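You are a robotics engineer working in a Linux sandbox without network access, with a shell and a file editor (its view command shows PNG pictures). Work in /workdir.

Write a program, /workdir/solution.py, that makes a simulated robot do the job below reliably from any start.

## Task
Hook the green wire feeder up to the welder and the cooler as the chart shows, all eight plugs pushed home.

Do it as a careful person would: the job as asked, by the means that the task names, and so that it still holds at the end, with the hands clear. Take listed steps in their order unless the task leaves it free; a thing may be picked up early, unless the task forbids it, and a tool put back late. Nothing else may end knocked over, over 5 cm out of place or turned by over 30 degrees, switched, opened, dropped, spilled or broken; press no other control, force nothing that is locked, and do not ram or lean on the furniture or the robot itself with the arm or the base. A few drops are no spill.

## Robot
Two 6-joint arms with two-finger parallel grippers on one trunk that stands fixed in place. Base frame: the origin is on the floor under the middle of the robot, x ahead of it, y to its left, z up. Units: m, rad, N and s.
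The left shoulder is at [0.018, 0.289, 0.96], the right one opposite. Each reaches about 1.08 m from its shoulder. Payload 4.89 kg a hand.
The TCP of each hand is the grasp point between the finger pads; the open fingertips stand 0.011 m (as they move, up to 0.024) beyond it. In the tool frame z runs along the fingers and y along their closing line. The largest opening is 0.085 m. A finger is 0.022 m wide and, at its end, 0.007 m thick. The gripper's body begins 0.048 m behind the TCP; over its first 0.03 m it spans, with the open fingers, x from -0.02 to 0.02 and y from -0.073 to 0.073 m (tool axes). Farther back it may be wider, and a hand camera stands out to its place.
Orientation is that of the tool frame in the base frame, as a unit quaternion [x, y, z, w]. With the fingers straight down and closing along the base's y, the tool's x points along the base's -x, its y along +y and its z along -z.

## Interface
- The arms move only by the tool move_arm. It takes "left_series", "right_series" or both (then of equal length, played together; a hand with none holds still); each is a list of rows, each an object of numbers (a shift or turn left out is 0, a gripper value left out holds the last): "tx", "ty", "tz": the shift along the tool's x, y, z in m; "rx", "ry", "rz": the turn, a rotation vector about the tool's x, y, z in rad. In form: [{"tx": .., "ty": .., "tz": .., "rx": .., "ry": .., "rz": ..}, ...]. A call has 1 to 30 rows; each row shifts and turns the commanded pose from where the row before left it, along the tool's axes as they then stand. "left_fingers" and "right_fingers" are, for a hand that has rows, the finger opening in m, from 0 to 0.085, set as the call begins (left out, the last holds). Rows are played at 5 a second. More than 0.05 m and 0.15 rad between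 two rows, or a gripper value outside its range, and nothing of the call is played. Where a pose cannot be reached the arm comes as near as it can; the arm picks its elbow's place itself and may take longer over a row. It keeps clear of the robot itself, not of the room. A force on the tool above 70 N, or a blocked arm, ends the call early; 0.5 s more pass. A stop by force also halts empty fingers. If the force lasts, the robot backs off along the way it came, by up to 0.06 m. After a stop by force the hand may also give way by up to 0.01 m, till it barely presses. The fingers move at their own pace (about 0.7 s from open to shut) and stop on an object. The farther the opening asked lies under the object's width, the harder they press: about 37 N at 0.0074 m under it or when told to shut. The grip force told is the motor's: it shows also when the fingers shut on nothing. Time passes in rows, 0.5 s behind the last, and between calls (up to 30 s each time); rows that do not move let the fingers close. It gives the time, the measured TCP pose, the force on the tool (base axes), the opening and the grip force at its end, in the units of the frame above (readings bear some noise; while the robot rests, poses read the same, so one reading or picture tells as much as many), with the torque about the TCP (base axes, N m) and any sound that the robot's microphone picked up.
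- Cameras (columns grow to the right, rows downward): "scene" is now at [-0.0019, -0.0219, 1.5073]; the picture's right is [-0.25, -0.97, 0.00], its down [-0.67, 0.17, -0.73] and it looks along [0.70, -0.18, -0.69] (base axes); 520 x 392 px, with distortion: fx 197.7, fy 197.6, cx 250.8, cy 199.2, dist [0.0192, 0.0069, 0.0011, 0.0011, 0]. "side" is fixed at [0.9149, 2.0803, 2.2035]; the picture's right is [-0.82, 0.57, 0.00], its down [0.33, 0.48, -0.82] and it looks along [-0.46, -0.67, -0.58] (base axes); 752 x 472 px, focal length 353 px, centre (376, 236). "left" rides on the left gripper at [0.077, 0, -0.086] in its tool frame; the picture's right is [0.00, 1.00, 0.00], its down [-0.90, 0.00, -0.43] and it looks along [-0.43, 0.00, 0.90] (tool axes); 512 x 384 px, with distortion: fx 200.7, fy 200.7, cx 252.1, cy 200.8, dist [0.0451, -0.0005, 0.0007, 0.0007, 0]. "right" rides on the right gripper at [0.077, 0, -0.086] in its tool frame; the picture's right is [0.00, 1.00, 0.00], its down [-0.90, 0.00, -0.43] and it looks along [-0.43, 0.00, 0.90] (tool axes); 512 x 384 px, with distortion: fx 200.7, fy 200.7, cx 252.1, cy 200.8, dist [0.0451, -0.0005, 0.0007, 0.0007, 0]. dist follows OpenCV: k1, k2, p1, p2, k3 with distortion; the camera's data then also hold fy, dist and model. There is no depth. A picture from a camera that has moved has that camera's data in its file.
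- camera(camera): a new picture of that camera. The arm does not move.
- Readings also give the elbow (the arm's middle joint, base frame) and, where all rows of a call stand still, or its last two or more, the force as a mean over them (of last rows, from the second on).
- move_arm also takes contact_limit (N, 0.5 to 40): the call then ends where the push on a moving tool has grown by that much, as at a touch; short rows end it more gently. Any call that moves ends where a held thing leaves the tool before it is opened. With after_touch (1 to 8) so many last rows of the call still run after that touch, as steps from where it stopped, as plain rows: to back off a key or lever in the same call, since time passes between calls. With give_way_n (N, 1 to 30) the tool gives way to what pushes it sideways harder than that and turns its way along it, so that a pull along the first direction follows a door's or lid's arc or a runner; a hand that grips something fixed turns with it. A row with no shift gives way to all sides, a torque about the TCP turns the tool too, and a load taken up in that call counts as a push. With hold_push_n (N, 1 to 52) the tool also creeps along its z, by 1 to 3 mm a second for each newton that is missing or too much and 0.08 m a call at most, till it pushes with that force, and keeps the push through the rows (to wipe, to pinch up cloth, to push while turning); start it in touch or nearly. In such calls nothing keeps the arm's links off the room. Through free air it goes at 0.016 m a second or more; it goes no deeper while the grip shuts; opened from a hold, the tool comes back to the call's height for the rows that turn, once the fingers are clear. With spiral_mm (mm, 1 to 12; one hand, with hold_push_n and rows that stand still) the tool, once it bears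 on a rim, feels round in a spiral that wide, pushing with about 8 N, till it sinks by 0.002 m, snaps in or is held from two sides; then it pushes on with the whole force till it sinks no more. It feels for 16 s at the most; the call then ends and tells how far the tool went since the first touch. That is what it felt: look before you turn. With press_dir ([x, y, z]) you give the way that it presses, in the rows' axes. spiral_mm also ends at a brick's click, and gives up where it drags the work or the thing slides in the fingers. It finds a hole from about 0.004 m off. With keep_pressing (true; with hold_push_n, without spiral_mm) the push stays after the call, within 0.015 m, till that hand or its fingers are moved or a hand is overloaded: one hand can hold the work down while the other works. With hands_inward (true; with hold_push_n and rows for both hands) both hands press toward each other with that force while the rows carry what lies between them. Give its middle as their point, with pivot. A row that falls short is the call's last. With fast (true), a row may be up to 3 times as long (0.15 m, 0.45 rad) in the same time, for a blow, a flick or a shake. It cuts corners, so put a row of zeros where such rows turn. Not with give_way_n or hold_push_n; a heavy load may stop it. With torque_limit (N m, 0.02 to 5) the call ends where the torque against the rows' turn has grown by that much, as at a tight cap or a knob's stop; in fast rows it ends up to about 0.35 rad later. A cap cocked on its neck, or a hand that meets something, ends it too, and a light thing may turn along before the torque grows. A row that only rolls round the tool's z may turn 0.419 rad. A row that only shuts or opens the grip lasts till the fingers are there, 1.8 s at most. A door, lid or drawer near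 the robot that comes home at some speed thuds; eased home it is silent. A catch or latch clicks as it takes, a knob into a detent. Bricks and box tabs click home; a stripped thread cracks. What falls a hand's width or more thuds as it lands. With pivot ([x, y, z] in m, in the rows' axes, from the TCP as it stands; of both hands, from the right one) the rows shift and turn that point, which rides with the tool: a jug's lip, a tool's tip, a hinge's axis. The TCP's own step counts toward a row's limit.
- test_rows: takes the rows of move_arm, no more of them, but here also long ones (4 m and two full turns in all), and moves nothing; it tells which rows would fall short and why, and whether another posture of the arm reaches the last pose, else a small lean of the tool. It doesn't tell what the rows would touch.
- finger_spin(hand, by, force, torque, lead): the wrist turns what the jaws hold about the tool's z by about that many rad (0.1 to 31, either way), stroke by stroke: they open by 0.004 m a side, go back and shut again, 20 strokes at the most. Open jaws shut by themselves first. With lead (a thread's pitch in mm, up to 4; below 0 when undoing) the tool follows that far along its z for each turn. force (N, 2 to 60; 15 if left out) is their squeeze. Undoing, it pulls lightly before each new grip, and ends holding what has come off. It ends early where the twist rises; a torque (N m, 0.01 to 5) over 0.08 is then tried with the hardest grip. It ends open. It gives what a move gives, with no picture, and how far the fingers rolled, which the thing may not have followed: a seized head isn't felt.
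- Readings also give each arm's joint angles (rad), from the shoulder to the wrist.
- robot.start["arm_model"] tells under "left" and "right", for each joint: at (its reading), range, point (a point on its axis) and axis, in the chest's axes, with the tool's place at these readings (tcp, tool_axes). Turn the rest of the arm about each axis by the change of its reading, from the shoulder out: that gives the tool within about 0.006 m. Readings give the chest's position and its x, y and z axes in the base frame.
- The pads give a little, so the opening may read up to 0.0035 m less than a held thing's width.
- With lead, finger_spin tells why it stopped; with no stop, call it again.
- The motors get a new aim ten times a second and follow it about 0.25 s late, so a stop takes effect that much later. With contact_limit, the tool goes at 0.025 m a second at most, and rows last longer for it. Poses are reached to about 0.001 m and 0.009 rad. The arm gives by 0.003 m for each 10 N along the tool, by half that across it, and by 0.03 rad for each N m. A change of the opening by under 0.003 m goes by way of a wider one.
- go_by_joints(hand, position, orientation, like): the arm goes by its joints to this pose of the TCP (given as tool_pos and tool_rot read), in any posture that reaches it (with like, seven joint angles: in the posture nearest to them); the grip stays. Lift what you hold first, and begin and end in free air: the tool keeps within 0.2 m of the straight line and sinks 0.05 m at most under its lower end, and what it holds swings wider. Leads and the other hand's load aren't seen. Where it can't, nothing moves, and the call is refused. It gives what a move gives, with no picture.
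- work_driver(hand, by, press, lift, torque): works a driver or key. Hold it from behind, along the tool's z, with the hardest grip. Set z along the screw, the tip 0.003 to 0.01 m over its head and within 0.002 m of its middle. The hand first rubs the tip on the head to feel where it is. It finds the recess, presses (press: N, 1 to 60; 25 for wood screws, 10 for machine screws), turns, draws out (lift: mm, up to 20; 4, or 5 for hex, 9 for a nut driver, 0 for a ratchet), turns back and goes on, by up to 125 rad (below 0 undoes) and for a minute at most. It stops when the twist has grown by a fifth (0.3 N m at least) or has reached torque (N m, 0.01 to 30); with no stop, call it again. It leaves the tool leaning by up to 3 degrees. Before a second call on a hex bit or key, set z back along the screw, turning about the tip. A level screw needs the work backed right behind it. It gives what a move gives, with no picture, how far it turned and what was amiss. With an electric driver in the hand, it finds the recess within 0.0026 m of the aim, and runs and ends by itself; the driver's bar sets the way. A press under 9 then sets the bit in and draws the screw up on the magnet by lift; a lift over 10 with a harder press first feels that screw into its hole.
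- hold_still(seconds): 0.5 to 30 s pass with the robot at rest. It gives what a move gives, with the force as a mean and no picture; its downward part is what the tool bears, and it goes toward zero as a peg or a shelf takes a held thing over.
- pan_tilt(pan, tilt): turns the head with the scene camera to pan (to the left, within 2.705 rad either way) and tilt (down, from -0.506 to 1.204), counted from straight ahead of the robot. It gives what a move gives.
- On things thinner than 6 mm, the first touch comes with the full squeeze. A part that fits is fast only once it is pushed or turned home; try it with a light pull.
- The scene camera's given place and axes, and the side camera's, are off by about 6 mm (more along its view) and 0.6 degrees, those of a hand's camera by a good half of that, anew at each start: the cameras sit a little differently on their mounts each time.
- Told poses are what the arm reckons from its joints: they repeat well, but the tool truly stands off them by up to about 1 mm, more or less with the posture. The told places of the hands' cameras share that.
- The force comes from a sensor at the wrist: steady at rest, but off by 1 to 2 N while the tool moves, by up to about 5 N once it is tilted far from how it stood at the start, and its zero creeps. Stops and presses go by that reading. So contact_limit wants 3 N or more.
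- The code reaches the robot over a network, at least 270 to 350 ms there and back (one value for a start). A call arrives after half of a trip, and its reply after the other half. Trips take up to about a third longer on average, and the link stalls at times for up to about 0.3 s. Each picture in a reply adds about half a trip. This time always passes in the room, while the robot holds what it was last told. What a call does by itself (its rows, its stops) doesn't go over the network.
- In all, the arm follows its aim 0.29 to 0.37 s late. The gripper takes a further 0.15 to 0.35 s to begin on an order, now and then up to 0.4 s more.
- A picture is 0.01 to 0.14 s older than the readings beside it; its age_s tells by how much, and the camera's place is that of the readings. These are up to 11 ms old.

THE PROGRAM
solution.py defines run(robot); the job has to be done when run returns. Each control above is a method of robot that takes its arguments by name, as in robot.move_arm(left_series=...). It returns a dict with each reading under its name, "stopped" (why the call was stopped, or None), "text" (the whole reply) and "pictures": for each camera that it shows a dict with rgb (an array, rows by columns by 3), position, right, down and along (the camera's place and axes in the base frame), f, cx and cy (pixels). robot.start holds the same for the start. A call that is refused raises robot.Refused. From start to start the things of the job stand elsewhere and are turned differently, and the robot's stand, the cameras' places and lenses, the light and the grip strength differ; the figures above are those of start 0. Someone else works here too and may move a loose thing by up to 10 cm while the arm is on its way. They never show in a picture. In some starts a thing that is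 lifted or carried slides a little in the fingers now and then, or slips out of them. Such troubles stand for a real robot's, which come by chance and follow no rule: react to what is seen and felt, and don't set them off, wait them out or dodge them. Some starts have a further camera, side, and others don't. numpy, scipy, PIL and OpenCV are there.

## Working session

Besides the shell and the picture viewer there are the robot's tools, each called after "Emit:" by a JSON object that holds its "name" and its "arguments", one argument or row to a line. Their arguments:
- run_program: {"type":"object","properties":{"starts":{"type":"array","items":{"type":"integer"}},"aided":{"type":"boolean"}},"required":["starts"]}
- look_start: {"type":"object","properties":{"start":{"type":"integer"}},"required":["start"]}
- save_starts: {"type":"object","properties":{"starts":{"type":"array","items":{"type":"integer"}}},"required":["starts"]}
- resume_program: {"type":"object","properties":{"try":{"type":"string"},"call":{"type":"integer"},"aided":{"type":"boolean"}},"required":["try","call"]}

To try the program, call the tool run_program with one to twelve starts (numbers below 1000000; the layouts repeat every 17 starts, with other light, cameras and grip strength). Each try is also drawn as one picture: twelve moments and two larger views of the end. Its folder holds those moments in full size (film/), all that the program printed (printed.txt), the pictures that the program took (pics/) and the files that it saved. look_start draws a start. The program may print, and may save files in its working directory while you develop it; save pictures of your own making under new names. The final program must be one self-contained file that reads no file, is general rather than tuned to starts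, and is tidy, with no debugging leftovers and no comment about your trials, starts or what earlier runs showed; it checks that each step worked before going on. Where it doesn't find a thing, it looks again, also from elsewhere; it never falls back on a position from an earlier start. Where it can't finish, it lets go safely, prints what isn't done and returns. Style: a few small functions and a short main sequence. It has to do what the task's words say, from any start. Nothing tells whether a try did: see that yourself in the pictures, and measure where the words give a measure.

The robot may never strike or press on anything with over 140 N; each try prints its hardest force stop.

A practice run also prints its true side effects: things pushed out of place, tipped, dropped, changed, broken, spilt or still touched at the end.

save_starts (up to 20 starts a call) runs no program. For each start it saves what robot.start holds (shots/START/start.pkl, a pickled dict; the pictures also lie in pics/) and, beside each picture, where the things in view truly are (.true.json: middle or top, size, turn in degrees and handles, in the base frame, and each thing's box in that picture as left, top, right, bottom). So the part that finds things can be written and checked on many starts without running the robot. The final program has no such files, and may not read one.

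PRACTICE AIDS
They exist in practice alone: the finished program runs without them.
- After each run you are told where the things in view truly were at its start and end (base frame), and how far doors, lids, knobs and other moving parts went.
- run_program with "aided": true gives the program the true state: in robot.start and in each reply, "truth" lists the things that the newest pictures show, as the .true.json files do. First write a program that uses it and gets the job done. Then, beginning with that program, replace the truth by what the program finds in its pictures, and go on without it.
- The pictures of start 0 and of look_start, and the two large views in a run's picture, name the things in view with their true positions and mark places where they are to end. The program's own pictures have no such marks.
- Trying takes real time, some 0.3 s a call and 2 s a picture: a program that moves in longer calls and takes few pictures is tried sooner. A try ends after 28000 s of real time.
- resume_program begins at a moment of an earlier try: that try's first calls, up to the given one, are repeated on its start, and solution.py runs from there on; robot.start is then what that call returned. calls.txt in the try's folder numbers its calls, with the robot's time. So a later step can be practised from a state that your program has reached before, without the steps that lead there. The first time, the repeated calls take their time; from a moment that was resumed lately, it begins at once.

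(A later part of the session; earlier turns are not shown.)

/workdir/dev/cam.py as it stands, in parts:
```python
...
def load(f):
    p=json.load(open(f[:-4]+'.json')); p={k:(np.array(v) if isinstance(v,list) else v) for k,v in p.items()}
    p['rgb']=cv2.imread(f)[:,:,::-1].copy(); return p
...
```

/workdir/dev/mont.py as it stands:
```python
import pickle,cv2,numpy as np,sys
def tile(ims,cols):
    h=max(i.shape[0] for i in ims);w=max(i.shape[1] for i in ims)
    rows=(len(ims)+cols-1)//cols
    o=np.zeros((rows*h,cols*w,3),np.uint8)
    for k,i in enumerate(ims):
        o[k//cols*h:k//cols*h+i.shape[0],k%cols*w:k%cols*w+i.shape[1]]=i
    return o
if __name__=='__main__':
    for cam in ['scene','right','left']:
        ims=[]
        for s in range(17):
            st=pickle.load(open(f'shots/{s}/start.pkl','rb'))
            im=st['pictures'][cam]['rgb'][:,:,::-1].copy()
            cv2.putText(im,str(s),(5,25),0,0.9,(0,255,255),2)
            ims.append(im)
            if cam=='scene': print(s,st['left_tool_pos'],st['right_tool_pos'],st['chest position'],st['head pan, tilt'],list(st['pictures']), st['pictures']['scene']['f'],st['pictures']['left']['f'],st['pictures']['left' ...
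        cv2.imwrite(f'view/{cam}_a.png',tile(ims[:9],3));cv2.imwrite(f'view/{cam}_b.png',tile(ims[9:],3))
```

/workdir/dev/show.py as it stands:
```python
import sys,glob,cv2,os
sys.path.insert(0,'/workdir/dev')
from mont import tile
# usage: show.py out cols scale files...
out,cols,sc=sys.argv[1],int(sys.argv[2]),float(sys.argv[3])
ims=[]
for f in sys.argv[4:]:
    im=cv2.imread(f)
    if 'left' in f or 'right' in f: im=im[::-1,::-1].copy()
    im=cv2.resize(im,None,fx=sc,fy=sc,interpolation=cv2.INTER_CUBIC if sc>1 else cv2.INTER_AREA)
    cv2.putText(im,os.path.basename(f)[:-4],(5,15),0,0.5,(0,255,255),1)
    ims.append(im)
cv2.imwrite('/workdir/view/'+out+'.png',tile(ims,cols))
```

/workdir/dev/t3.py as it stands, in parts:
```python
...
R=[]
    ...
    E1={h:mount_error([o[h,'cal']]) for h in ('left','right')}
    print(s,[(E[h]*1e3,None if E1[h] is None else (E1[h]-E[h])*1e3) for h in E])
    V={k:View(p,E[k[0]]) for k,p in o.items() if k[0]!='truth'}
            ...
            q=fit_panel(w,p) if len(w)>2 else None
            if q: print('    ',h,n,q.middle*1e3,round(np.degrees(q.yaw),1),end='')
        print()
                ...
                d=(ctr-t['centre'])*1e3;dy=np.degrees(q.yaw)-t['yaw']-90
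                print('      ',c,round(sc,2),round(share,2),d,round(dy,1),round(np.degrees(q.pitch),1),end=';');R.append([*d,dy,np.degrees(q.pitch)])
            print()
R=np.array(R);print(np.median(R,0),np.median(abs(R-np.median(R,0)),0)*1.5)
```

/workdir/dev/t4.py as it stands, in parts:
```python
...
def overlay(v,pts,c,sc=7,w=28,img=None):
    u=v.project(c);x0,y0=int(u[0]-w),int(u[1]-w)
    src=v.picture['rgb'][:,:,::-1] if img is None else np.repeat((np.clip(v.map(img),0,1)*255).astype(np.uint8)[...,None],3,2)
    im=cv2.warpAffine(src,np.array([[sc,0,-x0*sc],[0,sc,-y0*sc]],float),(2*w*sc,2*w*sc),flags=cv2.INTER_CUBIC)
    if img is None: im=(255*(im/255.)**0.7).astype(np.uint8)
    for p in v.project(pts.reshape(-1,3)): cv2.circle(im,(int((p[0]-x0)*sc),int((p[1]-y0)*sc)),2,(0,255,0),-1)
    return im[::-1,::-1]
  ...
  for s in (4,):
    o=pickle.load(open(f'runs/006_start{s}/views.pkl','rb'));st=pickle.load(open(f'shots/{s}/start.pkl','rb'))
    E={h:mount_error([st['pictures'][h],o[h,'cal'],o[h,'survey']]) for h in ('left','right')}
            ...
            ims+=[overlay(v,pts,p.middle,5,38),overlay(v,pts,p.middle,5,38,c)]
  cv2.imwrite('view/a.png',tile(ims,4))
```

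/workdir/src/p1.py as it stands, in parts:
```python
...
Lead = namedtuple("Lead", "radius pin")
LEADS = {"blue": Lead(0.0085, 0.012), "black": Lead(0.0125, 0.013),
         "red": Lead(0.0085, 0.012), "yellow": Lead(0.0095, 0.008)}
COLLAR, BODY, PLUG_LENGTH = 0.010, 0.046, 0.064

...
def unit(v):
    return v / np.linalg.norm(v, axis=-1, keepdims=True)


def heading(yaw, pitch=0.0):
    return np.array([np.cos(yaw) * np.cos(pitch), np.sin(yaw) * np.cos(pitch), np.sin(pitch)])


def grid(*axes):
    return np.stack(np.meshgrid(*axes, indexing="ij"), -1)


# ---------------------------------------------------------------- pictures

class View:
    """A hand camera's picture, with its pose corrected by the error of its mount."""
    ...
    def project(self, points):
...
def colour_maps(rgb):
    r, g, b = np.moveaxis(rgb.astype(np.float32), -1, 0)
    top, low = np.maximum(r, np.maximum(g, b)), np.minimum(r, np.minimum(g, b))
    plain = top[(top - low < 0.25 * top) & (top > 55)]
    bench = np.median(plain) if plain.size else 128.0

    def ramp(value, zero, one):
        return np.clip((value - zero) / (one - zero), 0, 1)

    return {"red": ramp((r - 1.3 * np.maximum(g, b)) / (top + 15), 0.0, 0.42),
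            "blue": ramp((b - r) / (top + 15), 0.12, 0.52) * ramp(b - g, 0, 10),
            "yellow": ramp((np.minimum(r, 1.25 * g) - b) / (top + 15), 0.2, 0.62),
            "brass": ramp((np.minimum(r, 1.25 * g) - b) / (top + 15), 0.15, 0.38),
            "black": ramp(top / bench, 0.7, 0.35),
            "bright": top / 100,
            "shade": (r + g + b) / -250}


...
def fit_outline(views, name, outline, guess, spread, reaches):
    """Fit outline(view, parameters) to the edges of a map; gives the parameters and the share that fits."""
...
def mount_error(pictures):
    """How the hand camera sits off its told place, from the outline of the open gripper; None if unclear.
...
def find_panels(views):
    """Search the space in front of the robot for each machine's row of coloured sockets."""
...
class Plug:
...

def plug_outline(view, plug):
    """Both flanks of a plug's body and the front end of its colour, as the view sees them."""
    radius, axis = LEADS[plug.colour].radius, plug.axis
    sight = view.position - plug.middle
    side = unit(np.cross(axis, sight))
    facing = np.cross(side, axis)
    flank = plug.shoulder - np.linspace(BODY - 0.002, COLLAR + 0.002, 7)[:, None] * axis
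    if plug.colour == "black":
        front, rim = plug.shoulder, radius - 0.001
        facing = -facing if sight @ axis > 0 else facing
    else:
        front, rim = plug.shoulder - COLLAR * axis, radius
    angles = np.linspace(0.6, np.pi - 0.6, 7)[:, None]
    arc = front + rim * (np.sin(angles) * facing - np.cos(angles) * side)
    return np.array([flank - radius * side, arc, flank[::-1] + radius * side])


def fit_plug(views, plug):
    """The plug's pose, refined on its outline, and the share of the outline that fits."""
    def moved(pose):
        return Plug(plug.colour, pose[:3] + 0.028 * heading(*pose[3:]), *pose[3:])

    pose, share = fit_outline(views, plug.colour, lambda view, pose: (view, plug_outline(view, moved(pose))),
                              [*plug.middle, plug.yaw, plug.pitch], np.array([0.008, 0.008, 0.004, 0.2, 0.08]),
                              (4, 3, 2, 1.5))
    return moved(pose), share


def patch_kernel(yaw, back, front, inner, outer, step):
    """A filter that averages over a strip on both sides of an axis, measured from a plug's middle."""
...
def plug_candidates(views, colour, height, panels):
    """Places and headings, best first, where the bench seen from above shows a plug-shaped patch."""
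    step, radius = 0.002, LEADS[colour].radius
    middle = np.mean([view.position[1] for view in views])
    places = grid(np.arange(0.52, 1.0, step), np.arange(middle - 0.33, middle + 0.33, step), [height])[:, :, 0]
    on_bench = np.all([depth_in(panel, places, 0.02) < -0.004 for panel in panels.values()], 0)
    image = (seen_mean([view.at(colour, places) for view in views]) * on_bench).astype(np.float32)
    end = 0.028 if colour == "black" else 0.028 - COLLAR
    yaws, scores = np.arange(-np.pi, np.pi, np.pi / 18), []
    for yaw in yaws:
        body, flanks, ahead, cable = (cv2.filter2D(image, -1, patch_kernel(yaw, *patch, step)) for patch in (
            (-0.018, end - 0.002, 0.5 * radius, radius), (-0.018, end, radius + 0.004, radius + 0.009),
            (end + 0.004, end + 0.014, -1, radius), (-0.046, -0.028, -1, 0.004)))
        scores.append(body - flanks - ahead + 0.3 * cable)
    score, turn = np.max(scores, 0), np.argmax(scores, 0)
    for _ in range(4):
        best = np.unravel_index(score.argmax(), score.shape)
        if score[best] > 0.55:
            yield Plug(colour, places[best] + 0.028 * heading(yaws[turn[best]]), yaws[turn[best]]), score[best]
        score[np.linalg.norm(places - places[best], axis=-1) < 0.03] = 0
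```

```bash
cd /workdir; cat > dev/t5.py <<'E'
import sys,pickle,time; sys.path.insert(0,'src');sys.path.insert(0,'dev')
from p1 import *
from mont import tile
np.set_printoptions(precision=1,suppress=True,linewidth=200)
C={c:[] for c in LEADS}
for s in (1,4,8,9,14,15):
    o=pickle.load(open(f'runs/006_start{s}/views.pkl','rb'));st=pickle.load(open(f'shots/{s}/start.pkl','rb'))
    E={h:mount_error([st['pictures'][h],o[h,'cal'],o[h,'survey']]) for h in ('left','right')}
    V={k:View(p,E[k[0]]) for k,p in o.items() if k[0]!='truth'}
    T={(t['name'],tuple(t['centre'])):t for k,v in o.items() if k[0]=='truth' for t in v if 'plug' in t['name']}
    for t in T.values():
        c=t['name'].split()[0];yaw=np.radians(t['yaw']+90);ctr=np.array([*t['centre'][:2],.74+LEADS[c].radius])
        for k,v in V.items():
            if k[1] in('cal','survey'): continue
            d=unit(v.position-ctr); a=d@heading(yaw)
            if np.linalg.norm(v.position-ctr)>0.3: continue
            side=unit(np.cross(heading(yaw),d))
            g=grid(np.arange(0.05,-0.05,-0.0002),np.arange(-0.02,0.02,0.0002))
            P=ctr+g[...,:1]*heading(yaw)+g[...,1:]*side
            px=v.project(P).astype(np.float32)
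            if px[...,1].max()>v.picture['cy']+22: continue
            im=cv2.remap(v.picture['rgb'][:,:,::-1].copy(),px[...,0],px[...,1],cv2.INTER_CUBIC)
            C[c].append((abs(a),a,im))
ims=[]
for c in C:
    L=sorted(C[c],key=lambda x:x[0])[:4]
    for _,a,im in L:
        im=(255*(im/255.)**0.7).astype(np.uint8)
        for mm in range(-45,50,5):
            y=int((50-mm)*5);cv2.line(im,(0,y),(30 if mm%10==0 else 15,y),(0,0,0),1)
            if mm%10==0: cv2.putText(im,str(mm),(30,y+4),0,0.4,(0,0,255),1)
        for mm in range(-15,20,5): cv2.line(im,(100+5*mm,0),(100+5*mm,15),(0,0,0),1)
        cv2.putText(im,'%.2f'%a,(150,490),0,0.5,(0,0,255),1);ims.append(im)
cv2.imwrite('view/a.png',tile(ims,8))
E
python dev/t5.py
```

```text
(no output)
```

View /workdir/view/a.png

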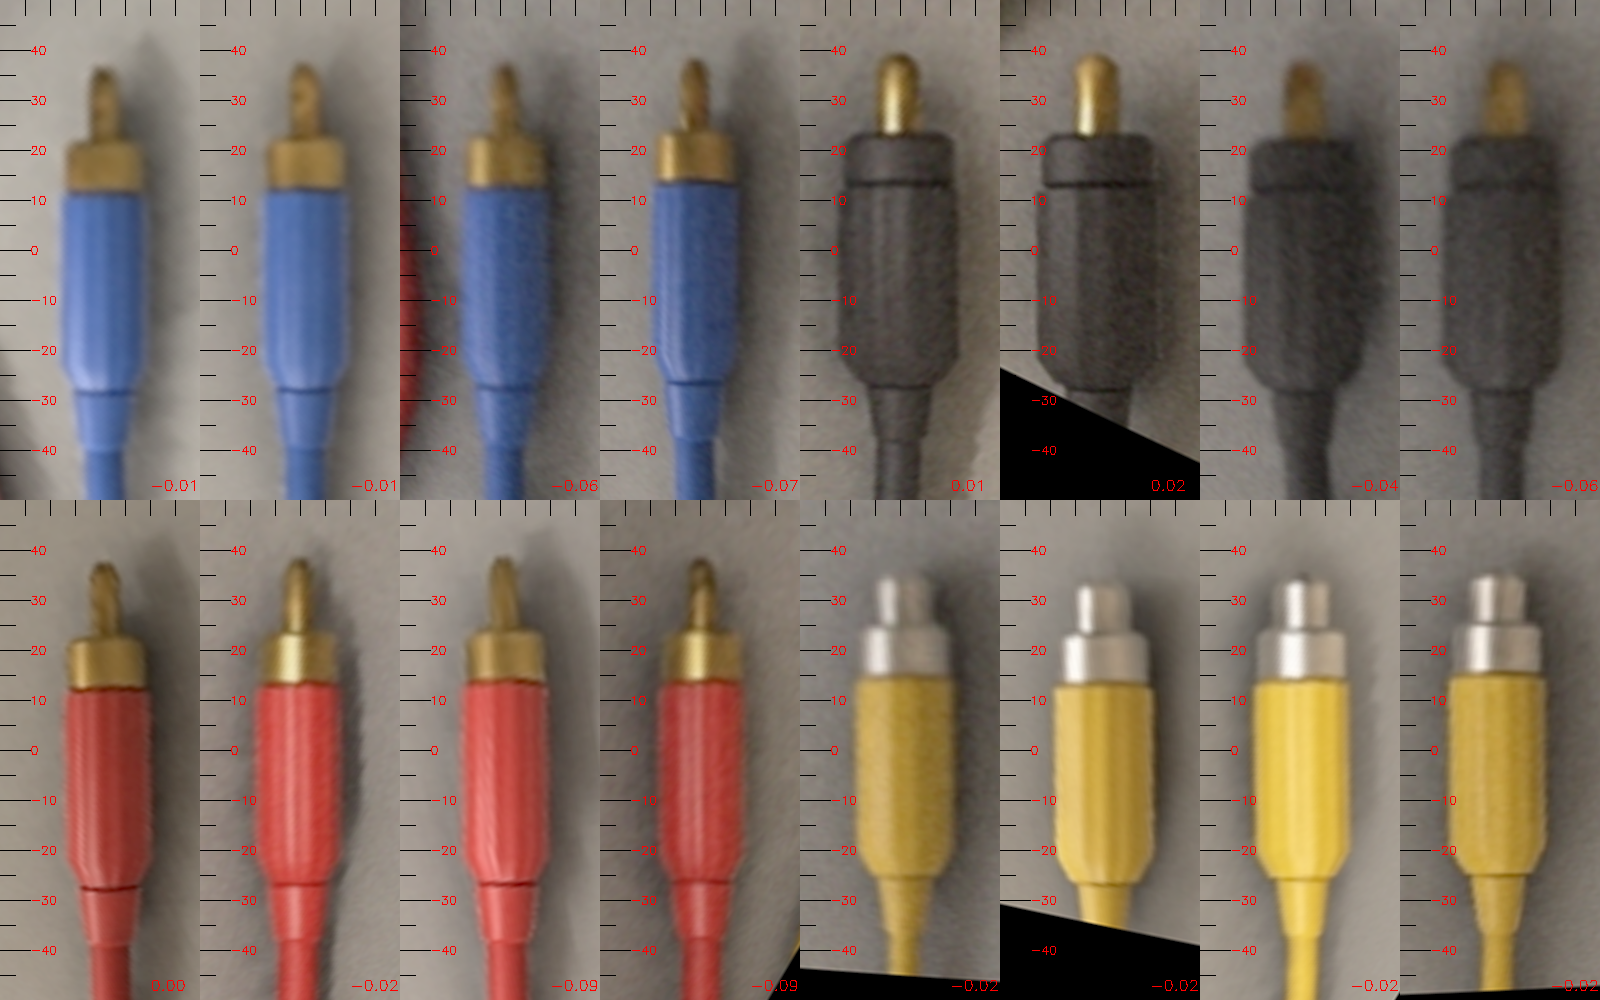

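```bash
cd /workdir; cd runs/004_start0; python ../../dev/show.py a 3 1 pics/0{17,20,24,27,31,38}_right.png; cd ../..; python - <<'E'
import cv2,sys
sys.path.insert(0,'dev')
from mont import tile
import glob
ims=[]
for s in (0,1,4,9):
    f=glob.glob(f'shots/{s}/pics/*scene.png')[0]
    ims.append(cv2.resize(cv2.imread(f),None,fx=1.4,fy=1.4,interpolation=cv2.INTER_CUBIC))
cv2.imwrite('view/b.png',tile(ims,2))
E
cat runs/004_start0/calls.txt | cut -c1-200 | sed -n 14,45p
```

```text
14 20.0 s camera
15 20.5 s camera
16 23.2 s move_arm
17 23.5 s camera
18 23.9 s camera
19 25.8 s move_arm
20 26.1 s camera
21 26.6 s camera
22 29.1 s move_arm
23 29.4 s camera
24 29.9 s camera
25 40.1 s move_arm
26 40.4 s camera
27 40.9 s camera
28 43.7 s move_arm
29 44.0 s camera
30 44.5 s camera
31 46.1 s move_arm
32 46.5 s camera
33 47.0 s camera
34 48.8 s move_arm
35 49.1 s camera
36 49.6 s camera
```

View /workdir/view/a.png

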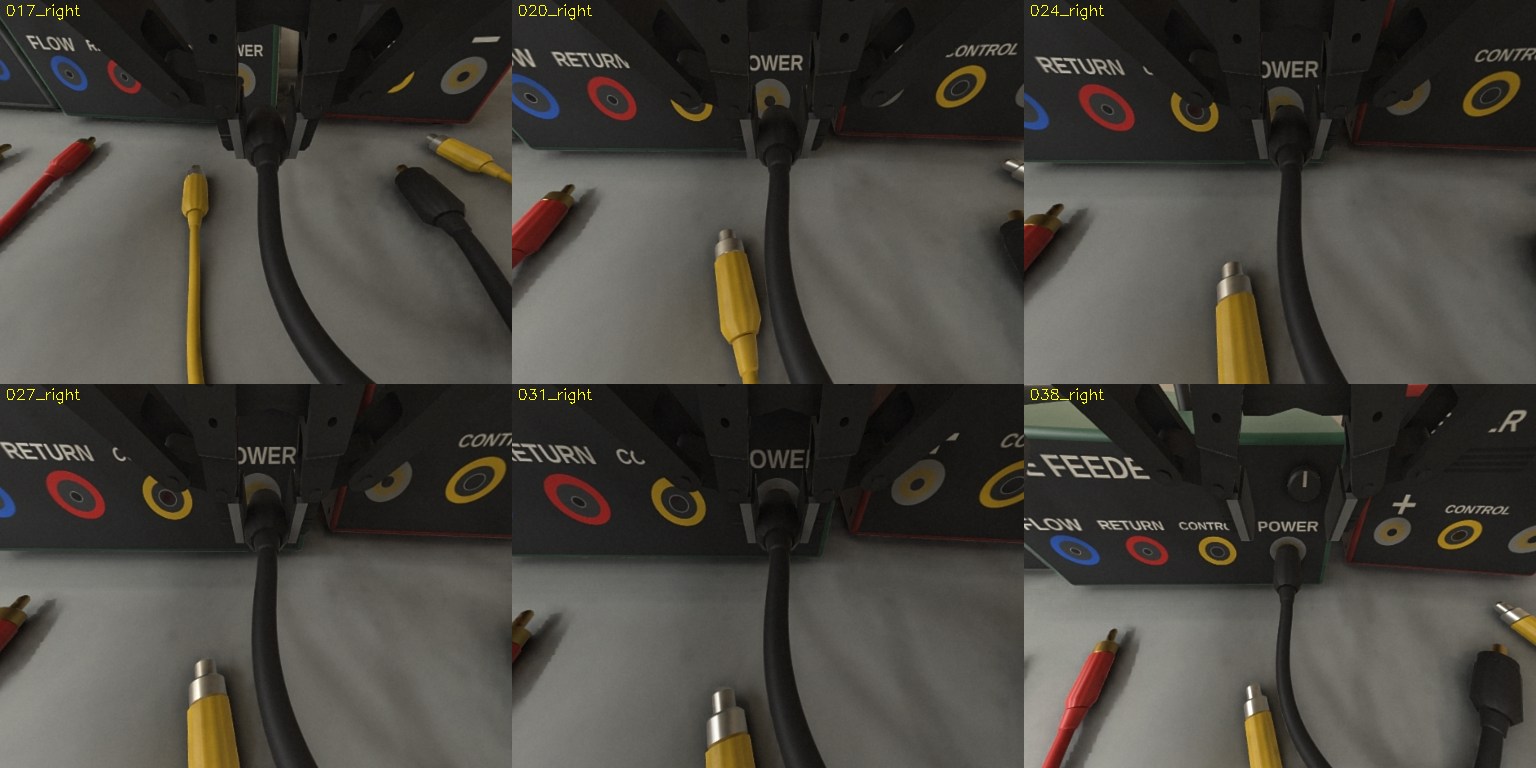

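View /workdir/view/b.png

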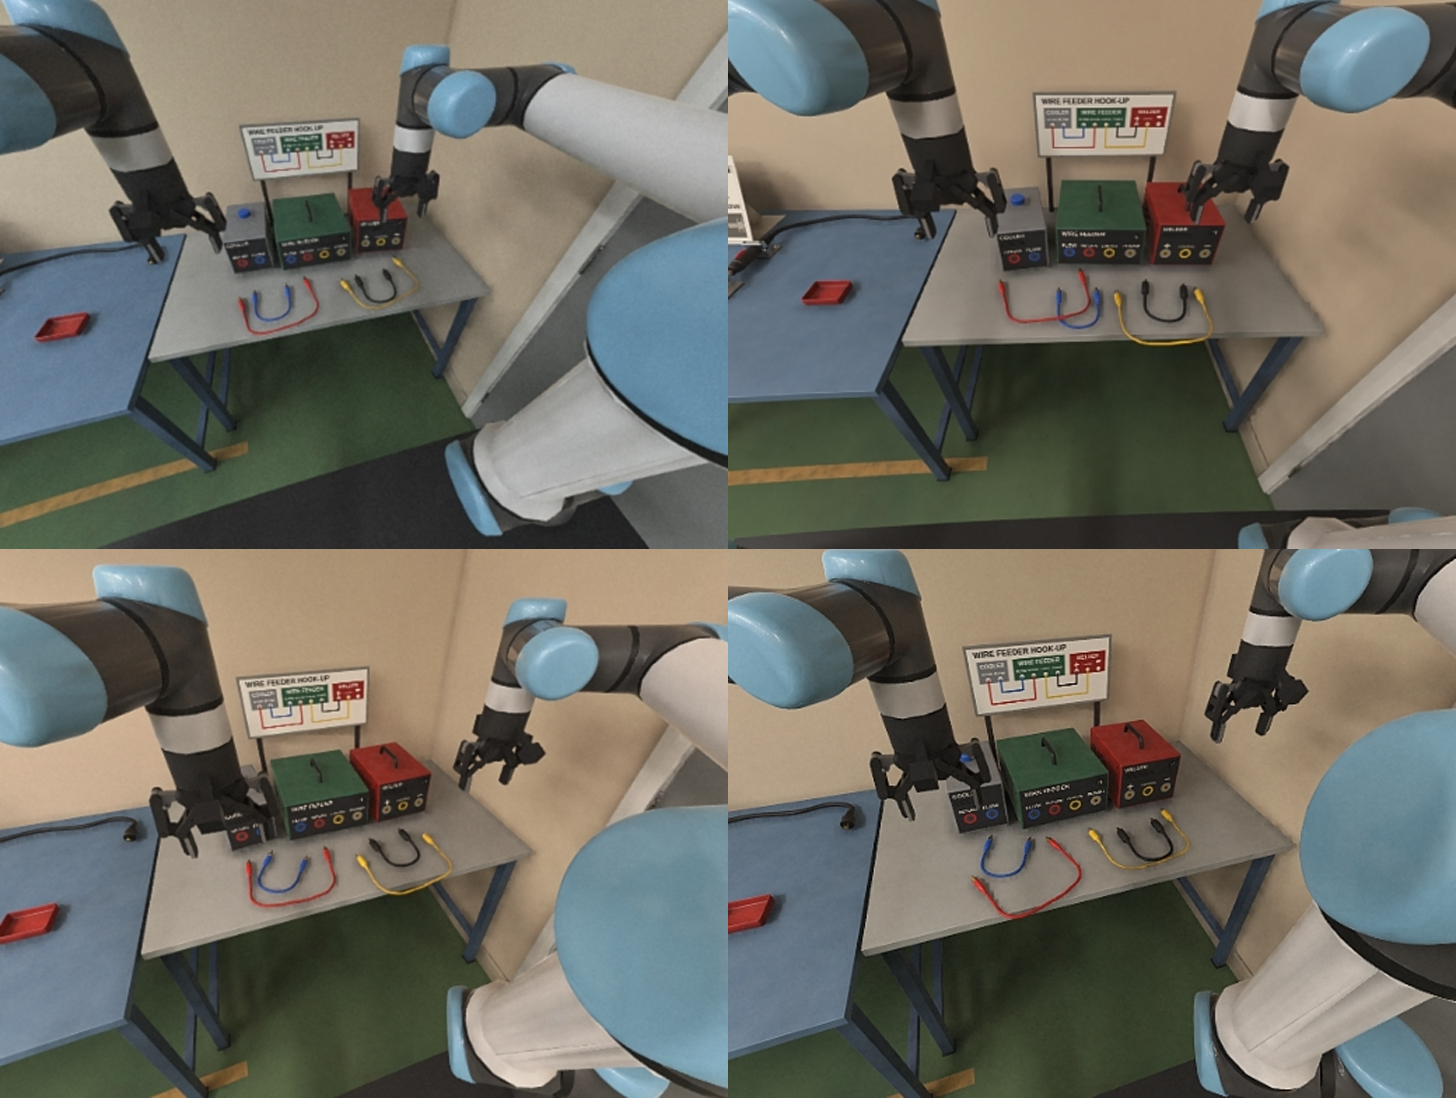

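```bash
cd /workdir; cut -c1-420 runs/004_start0/printed.txt | tail -22; sed -n '/^def run/,$p' runs/004_start0/solution.py; cat runs/004_start0/calls.txt | head -5
```

```text
tip in tool [-4.02929650e-02  8.30840143e-05  3.43278248e-02]
right go [ 0.7456 -0.247   0.7665] -> [ 0.7455 -0.2472  0.7666] rot err 0.002 F [ 0.9 -1.4 -0.6] gap 0.0248 None [] 16.6
   TEXT: clock: 16.6 | right_tool_pos: [0.7455, -0.2472, 0.7666] | right_contact_force: [0.9, -1.4, -0.6] | right_mean force: [0.72, -1.08, -0.82] | right_wrist_torque: [0.14, 0.03, 0.08] | right_finger_gap: 0.0248 | right_gripper_force: 36.8
[([0.758, -0.246, 0.752], -85.0, 90), ([0.768, -0.366, 0.752], -85.0, 90)]
right go [ 0.7456 -0.247   0.8185] -> [ 0.7458 -0.2469  0.818 ] rot err 0.0028 F [ 0.7 -0.8 -2.2] gap 0.0248 None [] 19.7
[([0.758, -0.246, 0.804], -85.0, 90), ([0.769, -0.369, 0.753], -90.0, 87)]
right go [ 0.8139 -0.2127  0.8179] -> [ 0.814  -0.2124  0.8178] rot err 0.0071 F [ 0.  -1.1 -2.1] gap 0.0248 None [] 23.2
[([0.826, -0.213, 0.804], -90.0, 90), ([0.773, -0.36, 0.752], -116.0, 88)]
right go [ 0.8359 -0.2127  0.8179] -> [ 0.8364 -0.2127  0.8178] rot err 0.0071 F [ 0.4 -0.8 -2. ] gap 0.0248 None [] 25.8
[([0.848, -0.213, 0.804], -90.0, 90), ([0.792, -0.368, 0.752], -122.0, 89)]
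right go [ 0.8609 -0.2127  0.8179] -> [ 0.8439 -0.2123  0.8177] rot err 0.0071 F [-0.6 -0.8 -1.4] gap 0.0248 stopped in row 7 (right hand): the force on the tool changed by as much as was asked; the commanded pose now lies on the row's line, as far along as the tool got [] 29.1
   TEXT: clock: 29.1 | right_tool_pos: [0.8439, -0.2123, 0.8177] | right_contact_force: [-0.6, -0.8, -1.4] | right_wrist_torque: [0.17, -0.02, 0.02] | right_finger_gap: 0.0248 | right_gripper_force: 37.0 | stopped in row 7 (right hand): the force on the tool changed by as much as was asked; the commanded pose now lies on the row's line, as far along as the tool got
[([0.856, -0.213, 0.804], -90.0, 90), ([0.792, -0.368, 0.752], -124.0, 89)]
   TEXT: clock: 40.1 | right_tool_pos: [0.8606, -0.2066, 0.8182] | right_contact_force: [-3.1, -0.8, -2.0] | right_mean force: [-8.84, -1.1, -0.8] | right_wrist_torque: [0.15, -0.19, 0.04] | right_finger_gap: 0.0248 | right_gripper_force: 36.3 | the right tool went since the first touch: [0.0164, 0.0055, 0.0004] | heard: snap | stopped in row 3 (right hand): it sank and bears again, or is held from two sides; the com
[([0.872, -0.207, 0.804], -90.0, 87), ([0.795, -0.367, 0.753], -130.0, 85)]
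right go [ 0.8606 -0.2066  0.8182] -> [ 0.8607 -0.2067  0.8181] rot err 0.0081 F [-0.1 -0.9 -1.1] gap 0.0456 None [] 43.7
   TEXT: clock: 43.7 | right_tool_pos: [0.8607, -0.2067, 0.8181] | right_contact_force: [-0.1, -0.9, -1.1] | right_mean force: [-0.15, -0.89, -1.18] | right_wrist_torque: [0.11, -0.08, 0.06] | right_finger_gap: 0.0456 | right_gripper_force: 0.2
[([0.872, -0.206, 0.801], -91.0, 91), ([0.796, -0.366, 0.752], -130.0, 90)]
right go [ 0.8406 -0.2066  0.8782] -> [ 0.8408 -0.2069  0.8784] rot err 0.0083 F [ 0.1 -0.6 -0.3] gap 0.0456 None [] 46.1
[([0.872, -0.206, 0.801], -91.0, 91), ([0.796, -0.366, 0.752], -130.0, 90)]
right go [ 0.797 -0.3    0.894] -> [ 0.7976 -0.3004  0.8946] rot err 0.0072 F [-0.3 -0.2 -0.3] gap 0.0853 None [] 48.8
[([0.872, -0.206, 0.801], -91.0, 91), ([0.796, -0.366, 0.752], -130.0, 90)]
def run(robot):
    L, R = Arm(robot,'left'), Arm(robot,'right')
    d = np.radians
    def shot():
        robot.camera(camera='right'); r=robot.camera(camera='left')
        print([ (t['centre'],t['yaw'],t['tilt']) for t in r['truth']['things'] if t['name']=='black plug'] if isinstance(r['truth'],dict) else [ (t['centre'],t['yaw'],t['tilt']) for t in r['truth'] if t['name']=='black plug'])
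    L.cam_to([0.76,0.0,0.92],d(-90),d(45))
    th=d(25); Rg=tool_rot(d(5),th)
    a=np.array([np.cos(d(5)),np.sin(d(5)),0])
    c=np.array([0.758,-0.246,0.7525])
    g=c-0.005*a
    off=np.array([0,0,0.017])
    p=g-Rg.apply(off)
    R.go(p+[0,0,0.06],Rg,fingers=0.045); shot()
    r=R.go(p+[0,0,0.005]); 
    r=R.go(p+[0,0,-0.02],contact_limit=4,step=0.002); extra(r)
    R.go(R.pos+[0,0,0.002],still=2); shot()
    held=R.rot.inv().apply(c+0.0385*a-R.pos); print('tip in tool',held)
    r=R.go(R.cp,fingers=0.0,still=5); extra(r); shot()
    R.go(R.cp+[0,0,0.052],step=0.015,still=2); shot()
    S=np.array([0.8949,-0.2126,0.8038]); Ri=tool_rot(0,th)
    R.go(S-[0.03,0,0]-Ri.apply(held),Ri,step=0.015,still=2); shot()
    R.go(S-[0.008,0,0]-Ri.apply(held),Ri,step=0.015,still=2); shot()
    r=R.go(R.cp+[0.025,0,0],contact_limit=5,step=0.002); extra(r); shot()
    r=robot.move_arm(right_series=[{'tx':0.0}]*3,hold_push_n=25,spiral_mm=5,press_dir=list(map(float,R.rot.inv().apply([1,0,0])))); R.take(r); R.sync(); extra(r); shot()
    r=R.go(R.cp,fingers=0.045,still=5); extra(r); shot()
    R.go(R.cp+[-0.02,0,0.06]); shot()
    R.cam_to([0.72,-0.3,0.98],0,0,fingers=0.085); shot()
1 3.8 s move_arm
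2 6.9 s move_arm
3 7.3 s camera
4 7.8 s camera
5 9.2 s move_arm
```

```bash
cd /workdir; python - <<'E'
import re
s=open('src/p1.py').read()
s=s.replace('''LEADS = {"blue": Lead(0.0085, 0.012), "black": Lead(0.0125, 0.013),
         "red": Lead(0.0085, 0.012), "yellow": Lead(0.0095, 0.008)}
COLLAR, BODY, PLUG_LENGTH = 0.010, 0.046, 0.064''','''LEADS = {"blue": Lead(0.0085, 0.015), "black": Lead(0.012, 0.016),
         "red": Lead(0.0085, 0.015), "yellow": Lead(0.0095, 0.011)}
COLLAR, MIDDLE, BODY, BOOT = 0.010, 0.028, 0.044, 0.061''')
s=s.replace("0.028 *","MIDDLE *").replace('end = 0.028 if colour == "black" else 0.028 - COLLAR','end = MIDDLE if colour == "black" else MIDDLE - COLLAR')
s=s.replace('''            "bright": top / 100,
''','''            "bright": top / 100,
            "dark": -2 * top / bench,
''')
s=s.replace('''    pose, share = fit_outline(views, plug.colour, lambda view, pose: (view, plug_outline(view, moved(pose))),''','''    name = "dark" if plug.colour == "black" else plug.colour
    pose, share = fit_outline(views, name, lambda view, pose: (view, plug_outline(view, moved(pose))),''')
open('src/p1.py','w').write(s)
s=open('dev/t3.py').read().replace('(0.064-','(0.061-')
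s=s.replace("print('      ',c,round(sc,2),round(share,2),d,round(dy,1),round(np.degrees(q.pitch),1),end=';');R.append([*d,dy,np.degrees(q.pitch)])","(abs(d).max()>3 or share<.6) and print('      ',c,round(sc,2),round(share,2),d,round(dy,1),round(np.degrees(q.pitch),1));R.append([*d,dy,np.degrees(q.pitch),share,sc,c=='black'])").replace("            print()\n","").replace("        print()\n","")
s=s.replace("if q: print('    ',h,n,q.middle*1e3,round(np.degrees(q.yaw),1),end='')","pass").replace("    print(s,[(E","    print(s);(s,[(E")
s=s.replace("R=np.array(R);print(np.median(R,0),np.median(abs(R-np.median(R,0)),0)*1.5)","R=np.array(R)\nfor k in (0,1):Q=R[R[:,-1]==k];print(len(Q),np.median(Q,0),np.median(abs(Q-np.median(Q,0)),0)*1.5)")
open('dev/t3.py','w').write(s)
E
time python dev/t3.py
```

```text
1
       red 0.81 0.39 [-36.   -6.9   4.3] -191.7 5.2
       red 0.79 0.44 [-37.8  -3.1  -0.3] 171.3 -4.7
       blue 0.74 0.37 [-38.3   5.   -0.2] 172.3 -2.0
       blue 0.72 0.04 [-102.9   18.9    0.8] 157.4 0.4
       yellow 0.79 0.35 [-34.5  -6.3   0.2] -169.2 0.4
       yellow 0.78 0.28 [-36.7  -6.8  -0.9] -168.2 4.4
       black 0.93 0.72 [11.4 -3.8 -0.5] -1.4 -4.6
       black 0.76 0.65 [12.4 -3.4 -0.7] -1.7 -9.0
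       black 0.73 0.39 [-29.9  10.6   0.7] 159.0 0.0
       black 0.65 0.44 [-30.5  10.6  -0.8] 160.6 -3.3
4
       red 1.12 0.67 [-1.4  0.1  3.6] 0.0 -0.3
       red 0.81 0.41 [-36.2   3.8   2.7] 169.3 3.3
       red 0.78 0.28 [-40.5   4.1  -0.2] 173.0 -4.5
       blue 0.72 0.37 [-31.   20.2   2. ] 171.8 1.9
       blue 0.71 0.31 [-49.6  20.8   3. ] 181.1 -6.2
       yellow 0.81 0.22 [-36.   -0.7   0.8] 164.9 1.4
       yellow 0.8 0.26 [-38.   -0.8  -1.8] 166.9 -1.1
       black 0.92 0.87 [ 9.3  0.3 -0.3] -1.7 -3.9
       black 0.82 0.76 [10.6  0.5  0.1] -1.4 -5.1
       black 0.68 0.39 [-32.7  -0.5  -1.2] 159.0 -7.7
       black 0.61 0.22 [-101.4  -40.2   -5.1] -137.1 15.0
8
       red 0.78 0.33 [-40.4  11.1   3. ] 173.7 4.2
       red 0.78 0.37 [-37.    9.6  -0.5] 171.5 -1.9
       blue 0.78 0.39 [-34.5  -1.1   2.2] -167.1 0.4
       blue 0.76 0.37 [-37.8   6.6   2.2] 173.9 -1.3
       yellow 0.92 0.48 [ 9.4 -2.4  1.6] 0.0 -5.9
       yellow 0.88 0.57 [17.2 -1.7  1.7] -5.7 -3.2
       yellow 0.76 0.3 [-39.    8.6   2.2] 173.1 -2.5
       yellow 0.71 0.3 [-30.7  -1.4   1.3] -168.4 1.9
       black 0.82 0.65 [9.  5.9 1.5] 0.9 -1.9
       black 0.72 0.76 [9.7 5.7 0.4] -2.6 -8.0
       black 0.71 0.0 [ 165.6 -147.8    0. ] -205.0 0.0
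       black 0.71 0.44 [-69.6 -54.1  -3.8] -191.2 -5.2
9
       red 0.81 0.2 [-34.7 -20.2   1.7] -170.9 1.3
       red 0.78 0.15 [-33.1 -17.5   0.4] -168.6 -1.5
       blue 0.75 0.35 [-35.6  18.2   2.5] 171.5 3.5
       blue 0.74 0.35 [-40.3  11.2   2.1] 185.9 0.0
       yellow 1.1 0.57 [-1.   0.6  3.2] 0.5 -1.1
       yellow 0.84 0.46 [-25.3   0.9  -1.9] 163.8 -5.1
       yellow 0.82 0.35 [-28.4  -0.3   1.2] 166.2 -0.3
       black 0.87 0.89 [12.2  0.5  0.1] -2.2 -4.0
       black 0.77 0.76 [10.7  1.1  0.1] -0.4 -4.3
       black 0.7 0.19 [-115.4  -53.2   -1.2] 92.9 6.3
       black 0.65 0.39 [-27.2  -6.4   2.5] -163.8 6.5
14
       red 0.77 0.37 [-38.3  -6.9   1.5] -171.0 3.3
       red 0.75 0.07 [-99.9  -4.6   0.6] -183.7 0.1
       red 0.62 0.22 [-68.7  -2.4   0.1] 181.2 1.3
       blue 1.2 0.67 [-0.3 -1.5 -3.8] -0.7 -1.7
       blue 0.78 0.2 [-40.1  -1.2   1.5] -172.2 0.3
       blue 0.76 0.33 [-36.    6.8  -0.6] 170.3 0.8
       yellow 1.01 0.52 [0.8 1.1 1.2] 1.9 1.5
       yellow 0.83 0.2 [-33.2   5.7   3.7] -166.9 5.6
       yellow 0.8 0.31 [-35.    6.1   2.2] -168.9 -4.6
       black 0.83 0.8 [10.5  5.4  0.1] -1.0 -3.8
       black 0.76 0.57 [13.2  6.5 -0. ] -1.8 -6.7
       black 0.73 0.28 [-63.4 -37.6  -2.1] -180.6 2.0
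       black 0.59 0.46 [-23.6 -15.3   1.8] -162.2 5.7
15
       red 0.81 0.39 [-36.9  -0.9   2.4] -168.2 1.9
       red 0.81 0.33 [-40.4   6.8   4.9] 173.1 4.7
       blue 0.78 0.35 [-39.5  -7.1   1.3] -170.5 0.8
       blue 0.77 0.35 [-40.5   0.5   2.7] 171.6 3.0
       yellow 1.07 0.67 [-2.8 -0.9  4. ] -0.7 1.0
       yellow 1.06 0.59 [-2.3  0.5  2.7] -0.7 -0.9
       yellow 0.82 0.31 [-36.8   1.6   2.6] 165.7 4.6
       yellow 0.81 0.31 [-39.2  -8.1   0.3] -171.5 0.4
       black 0.85 0.74 [10.3  0.8  0. ] -0.2 -4.2
       black 0.69 0.81 [10.3  0.9 -1. ] -2.2 -7.6
       black 0.66 0.41 [-30.7   3.8   0.9] 161.3 0.5
       black 0.65 0.15 [120.1 -18.1   2.3] 99.0 -0.1
72 [-26.9  -0.    1.6   0.1   0.1   0.5   0.8   0. ] [ 36.9   1.8   1.2 240.8   2.    0.3   0.2   0. ]
24 [ 9.5  0.4  0.  -1.5 -3.9  0.5  0.7  1. ] [27.6  8.1  1.2 72.7  5.6  0.3  0.1  0. ]
real	1m19.928s
user	1m16.228s
sys	0m3.611s
```

```bash
cd /workdir; cat > dev/t6.py <<'E'
import sys,pickle,time; sys.path.insert(0,'src');sys.path.insert(0,'dev')
from p1 import *
from mont import tile
from t4 import overlay
ims=[]
for s in (4,9):
    o=pickle.load(open(f'runs/006_start{s}/views.pkl','rb'));st=pickle.load(open(f'shots/{s}/start.pkl','rb'))
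    E={h:mount_error([st['pictures'][h],o[h,'cal'],o[h,'survey']]) for h in ('left','right')}
    V={k:View(p,E[k[0]]) for k,p in o.items() if k[0]!='truth'}
    P=find_panels([V['left','survey'],V['right','survey']])
    vs=[v for k,v in V.items() if k[0]=='right' and k[1]!='cal']
    for p,sc in list(plug_candidates(vs,'black',0.752,P))[:1]:
        w=sorted(vs,key=lambda v:np.linalg.norm(v.position-p.middle))[:3]
        q,share=fit_plug(w,p)
        for x in (p,q):
          for v in w: ims.append(overlay(v,plug_outline(v,x),p.middle,3,42))
cv2.imwrite('view/a.png',tile(ims,6))
E
python dev/t6.py
```

```text
(no output)
```

View /workdir/view/a.png

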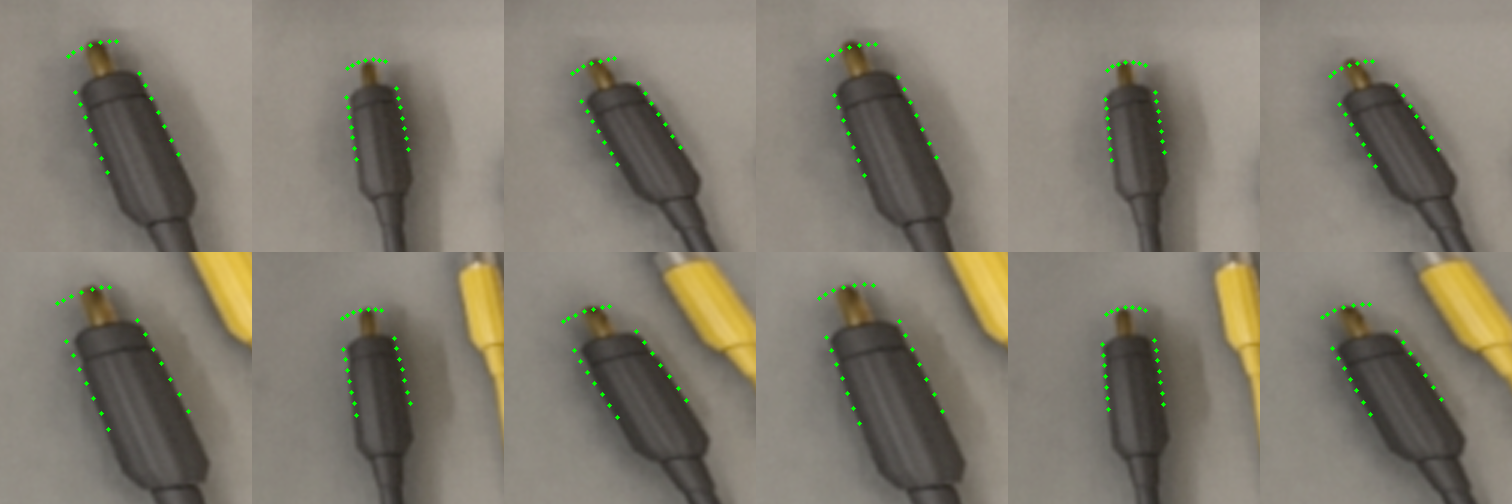

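```bash
cd /workdir; python - <<'E'
s=open('src/p1.py').read()
a=s.index('def plug_outline'); b=s.index('def fit_plug')
s=s[:a]+'''def plug_outline(view, plug):
    """A plug's two flanks, their tapers and the front end of its colour, as the view sees them."""
    radius, axis = LEADS[plug.colour].radius, plug.axis
    sight = view.position - plug.middle
    side = unit(np.cross(axis, sight))
    facing = np.cross(side, axis)
    back = np.r_[0.049, 0.047, np.linspace(BODY, COLLAR + 0.002, 5)][:, None]
    flank, width = plug.shoulder - back * axis, radius * np.r_[0.77, 0.87, [1] * 5][:, None]
    if plug.colour == "black":
        front, rim = plug.shoulder, radius - 0.001
        facing = -facing if sight @ axis > 0 else facing
    else:
        front, rim = plug.shoulder - COLLAR * axis, radius
    angles = np.linspace(0.6, np.pi - 0.6, 7)[:, None]
    arc = front + rim * (np.sin(angles) * facing - np.cos(angles) * side)
    return np.array([flank - width * side, arc, (flank + width * side)[::-1]])


'''+s[b:]
a=s.index('        body, flanks, ahead, cable'); b=s.index('    score, turn')
s=s[:a]+'''        body, flanks, ahead, behind, cable = (
            cv2.filter2D(image, -1, patch_kernel(yaw, *patch, step)) for patch in (
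                (-0.016, end - 0.001, 0.5 * radius, radius), (-0.016, end, radius + 0.004, radius + 0.009),
                (end + 0.003, end + 0.012, 0.4 * radius, radius + 0.001),
                (-0.036, -0.026, 0.8 * radius, radius + 0.003), (-0.05, -0.024, -1, 0.003)))
        scores.append(body - 0.6 * flanks - 0.6 * ahead - 0.4 * behind - 0.6 * np.maximum(0.6 - cable, 0))
'''+s[b:]
s=s.replace('''    return {"red": ramp((r''','''    warm = (np.minimum(r, 1.25 * g) - b) / (top + 15)
    return {"red": ramp((r''').replace('''ramp((np.minimum(r, 1.25 * g) - b) / (top + 15), 0.2, 0.62)''','ramp(warm, 0.2, 0.62)').replace('''ramp((np.minimum(r, 1.25 * g) - b) / (top + 15), 0.15, 0.38)''','ramp(warm, 0.15, 0.38)')
s=s.replace('''"black": ramp(top / bench, 0.7, 0.35),''','''"black": ramp(top / bench, 0.65, 0.3) * ramp((top - low) / (top + 15), 0.35, 0.2),''')
s=s.replace("if score[best] > 0.55:","if score[best] > 0.35:").replace("axis=-1) < 0.03] = 0","axis=-1) < 0.04] = 0")
open('src/p1.py','w').write(s)
E
cat > dev/t3.py <<'E'
import sys,pickle,time,os; sys.path.insert(0,'src');sys.path.insert(0,'dev')
from p1 import *
np.set_printoptions(precision=1,suppress=True,linewidth=200)
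R=[];F=[]
cache=pickle.load(open('dev/c3.pkl','rb')) if os.path.exists('dev/c3.pkl') else {}
for s in (1,4,8,9,14,15):
    o=pickle.load(open(f'runs/006_start{s}/views.pkl','rb'));st=pickle.load(open(f'shots/{s}/start.pkl','rb'))
    E=cache[s][0] if s in cache else {h:mount_error([st['pictures'][h],o[h,'cal'],o[h,'survey']]) for h in ('left','right')}
    V={k:View(p,E[k[0]]) for k,p in o.items() if k[0]!='truth'}
    P=cache[s][1] if s in cache else find_panels([V['left','survey'],V['right','survey']])
    cache[s]=E,P
    T={(t['name'],tuple(t['centre'])):t for k,v in o.items() if k[0]=='truth' for t in v if 'plug' in t['name']}
    for h,cols in (('left',('red','blue')),('right',('yellow','black'))):
        vs=[v for k,v in V.items() if k[0]==h and k[1]!='cal']
        for c in cols:
            for p,sc in plug_candidates(vs,c,0.74+LEADS[c].radius,P):
                w=sorted(vs,key=lambda v:np.linalg.norm(v.position-p.middle))[:3]
                q,share=fit_plug(w,p)
                ctr=q.shoulder-(0.061-LEADS[c].pin)/2*q.axis
                t=min((t for t in T.values() if t['name'].startswith(c)),key=lambda t:np.linalg.norm(ctr-t['centre']))
                d=(ctr-t['centre'])*1e3;dy=np.degrees(q.yaw)-t['yaw']-90
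                if abs(d).max()>20: F.append((c,round(float(sc),2),round(float(share),2)));continue
                if abs(d).max()>3.5 or share<.6: print(s,c,round(sc,2),round(share,2),d,round(dy,1),round(np.degrees(q.pitch),1))
                R.append([*d,dy,np.degrees(q.pitch),share*100,sc*100,c=='black'])
pickle.dump(cache,open('dev/c3.pkl','wb'))
R=np.array(R);print(F)
for k in (0,1):Q=R[R[:,-1]==k];print(len(Q),np.median(Q,0),np.median(abs(Q-np.median(Q,0)),0)*1.5,Q.min(0))
E
time python dev/t3.py
```

```text
14 blue 0.9 0.65 [-0.1 -2.5 -5.4] -10.8 -16.1
14 yellow 0.8 0.52 [0.8 1.2 1.3] 2.2 2.5
[('red', 0.42, 0.11), ('red', 0.4, 0.17), ('blue', 0.48, 0.07), ('blue', 0.44, 0.26), ('yellow', 0.4, 0.2), ('yellow', 0.4, 0.22), ('red', 0.48, 0.09), ('red', 0.44, 0.04), ('blue', 0.38, 0.26), ('blue', 0.35, 0.33), ('yellow', 0.42, 0.09), ('yellow', 0.37, 0.22), ('red', 0.47, 0.09), ('red', 0.4, 0.15), ('blue', 0.39, 0.35), ('blue', 0.35, 0.33), ('yellow', 0.37, 0.09), ('black', 0.42, 0.0), ('red', 0.45, 0.09), ('red', 0.43, 0.15), ('blue', 0.37, 0.33), ('blue', 0.36, 0.31), ('yellow', 0.42, 0.13), ('yellow', 0.41, 0.11), ('black', 0.37, 0.19), ('red', 0.46, 0.11), ('blue', 0.39, 0.2), ('blue', 0.36, 0.31), ('yellow', 0.44, 0.11), ('yellow', 0.43, 0.22), ('red', 0.4, 0.15), ('red', 0.39, 0.06), ('blue', 0.39, 0.33), ('blue', 0.36, 0.33), ('yellow', 0.37, 0.0), ('yellow', 0.36, 0.15)]
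35 [-0.9 -0.1  1.4  0.2  0.2 85.2 84.3  0. ] [ 0.8  0.9  1.1  1.   3.7 16.7  3.5  0. ] [ -2.2  -2.5  -5.4 -10.8 -16.1  51.9  65.7   0. ]
12 [-0.9 -0.4  0.5 -0.6 -3.1 92.6 59.   1. ] [0.8 1.2 1.1 1.6 4.9 8.3 7.5 0. ] [-1.6 -1.4 -0.5 -2.5 -6.6 74.1 53.2  1. ]
real	1m8.890s
user	1m5.606s
sys	0m3.388s
```

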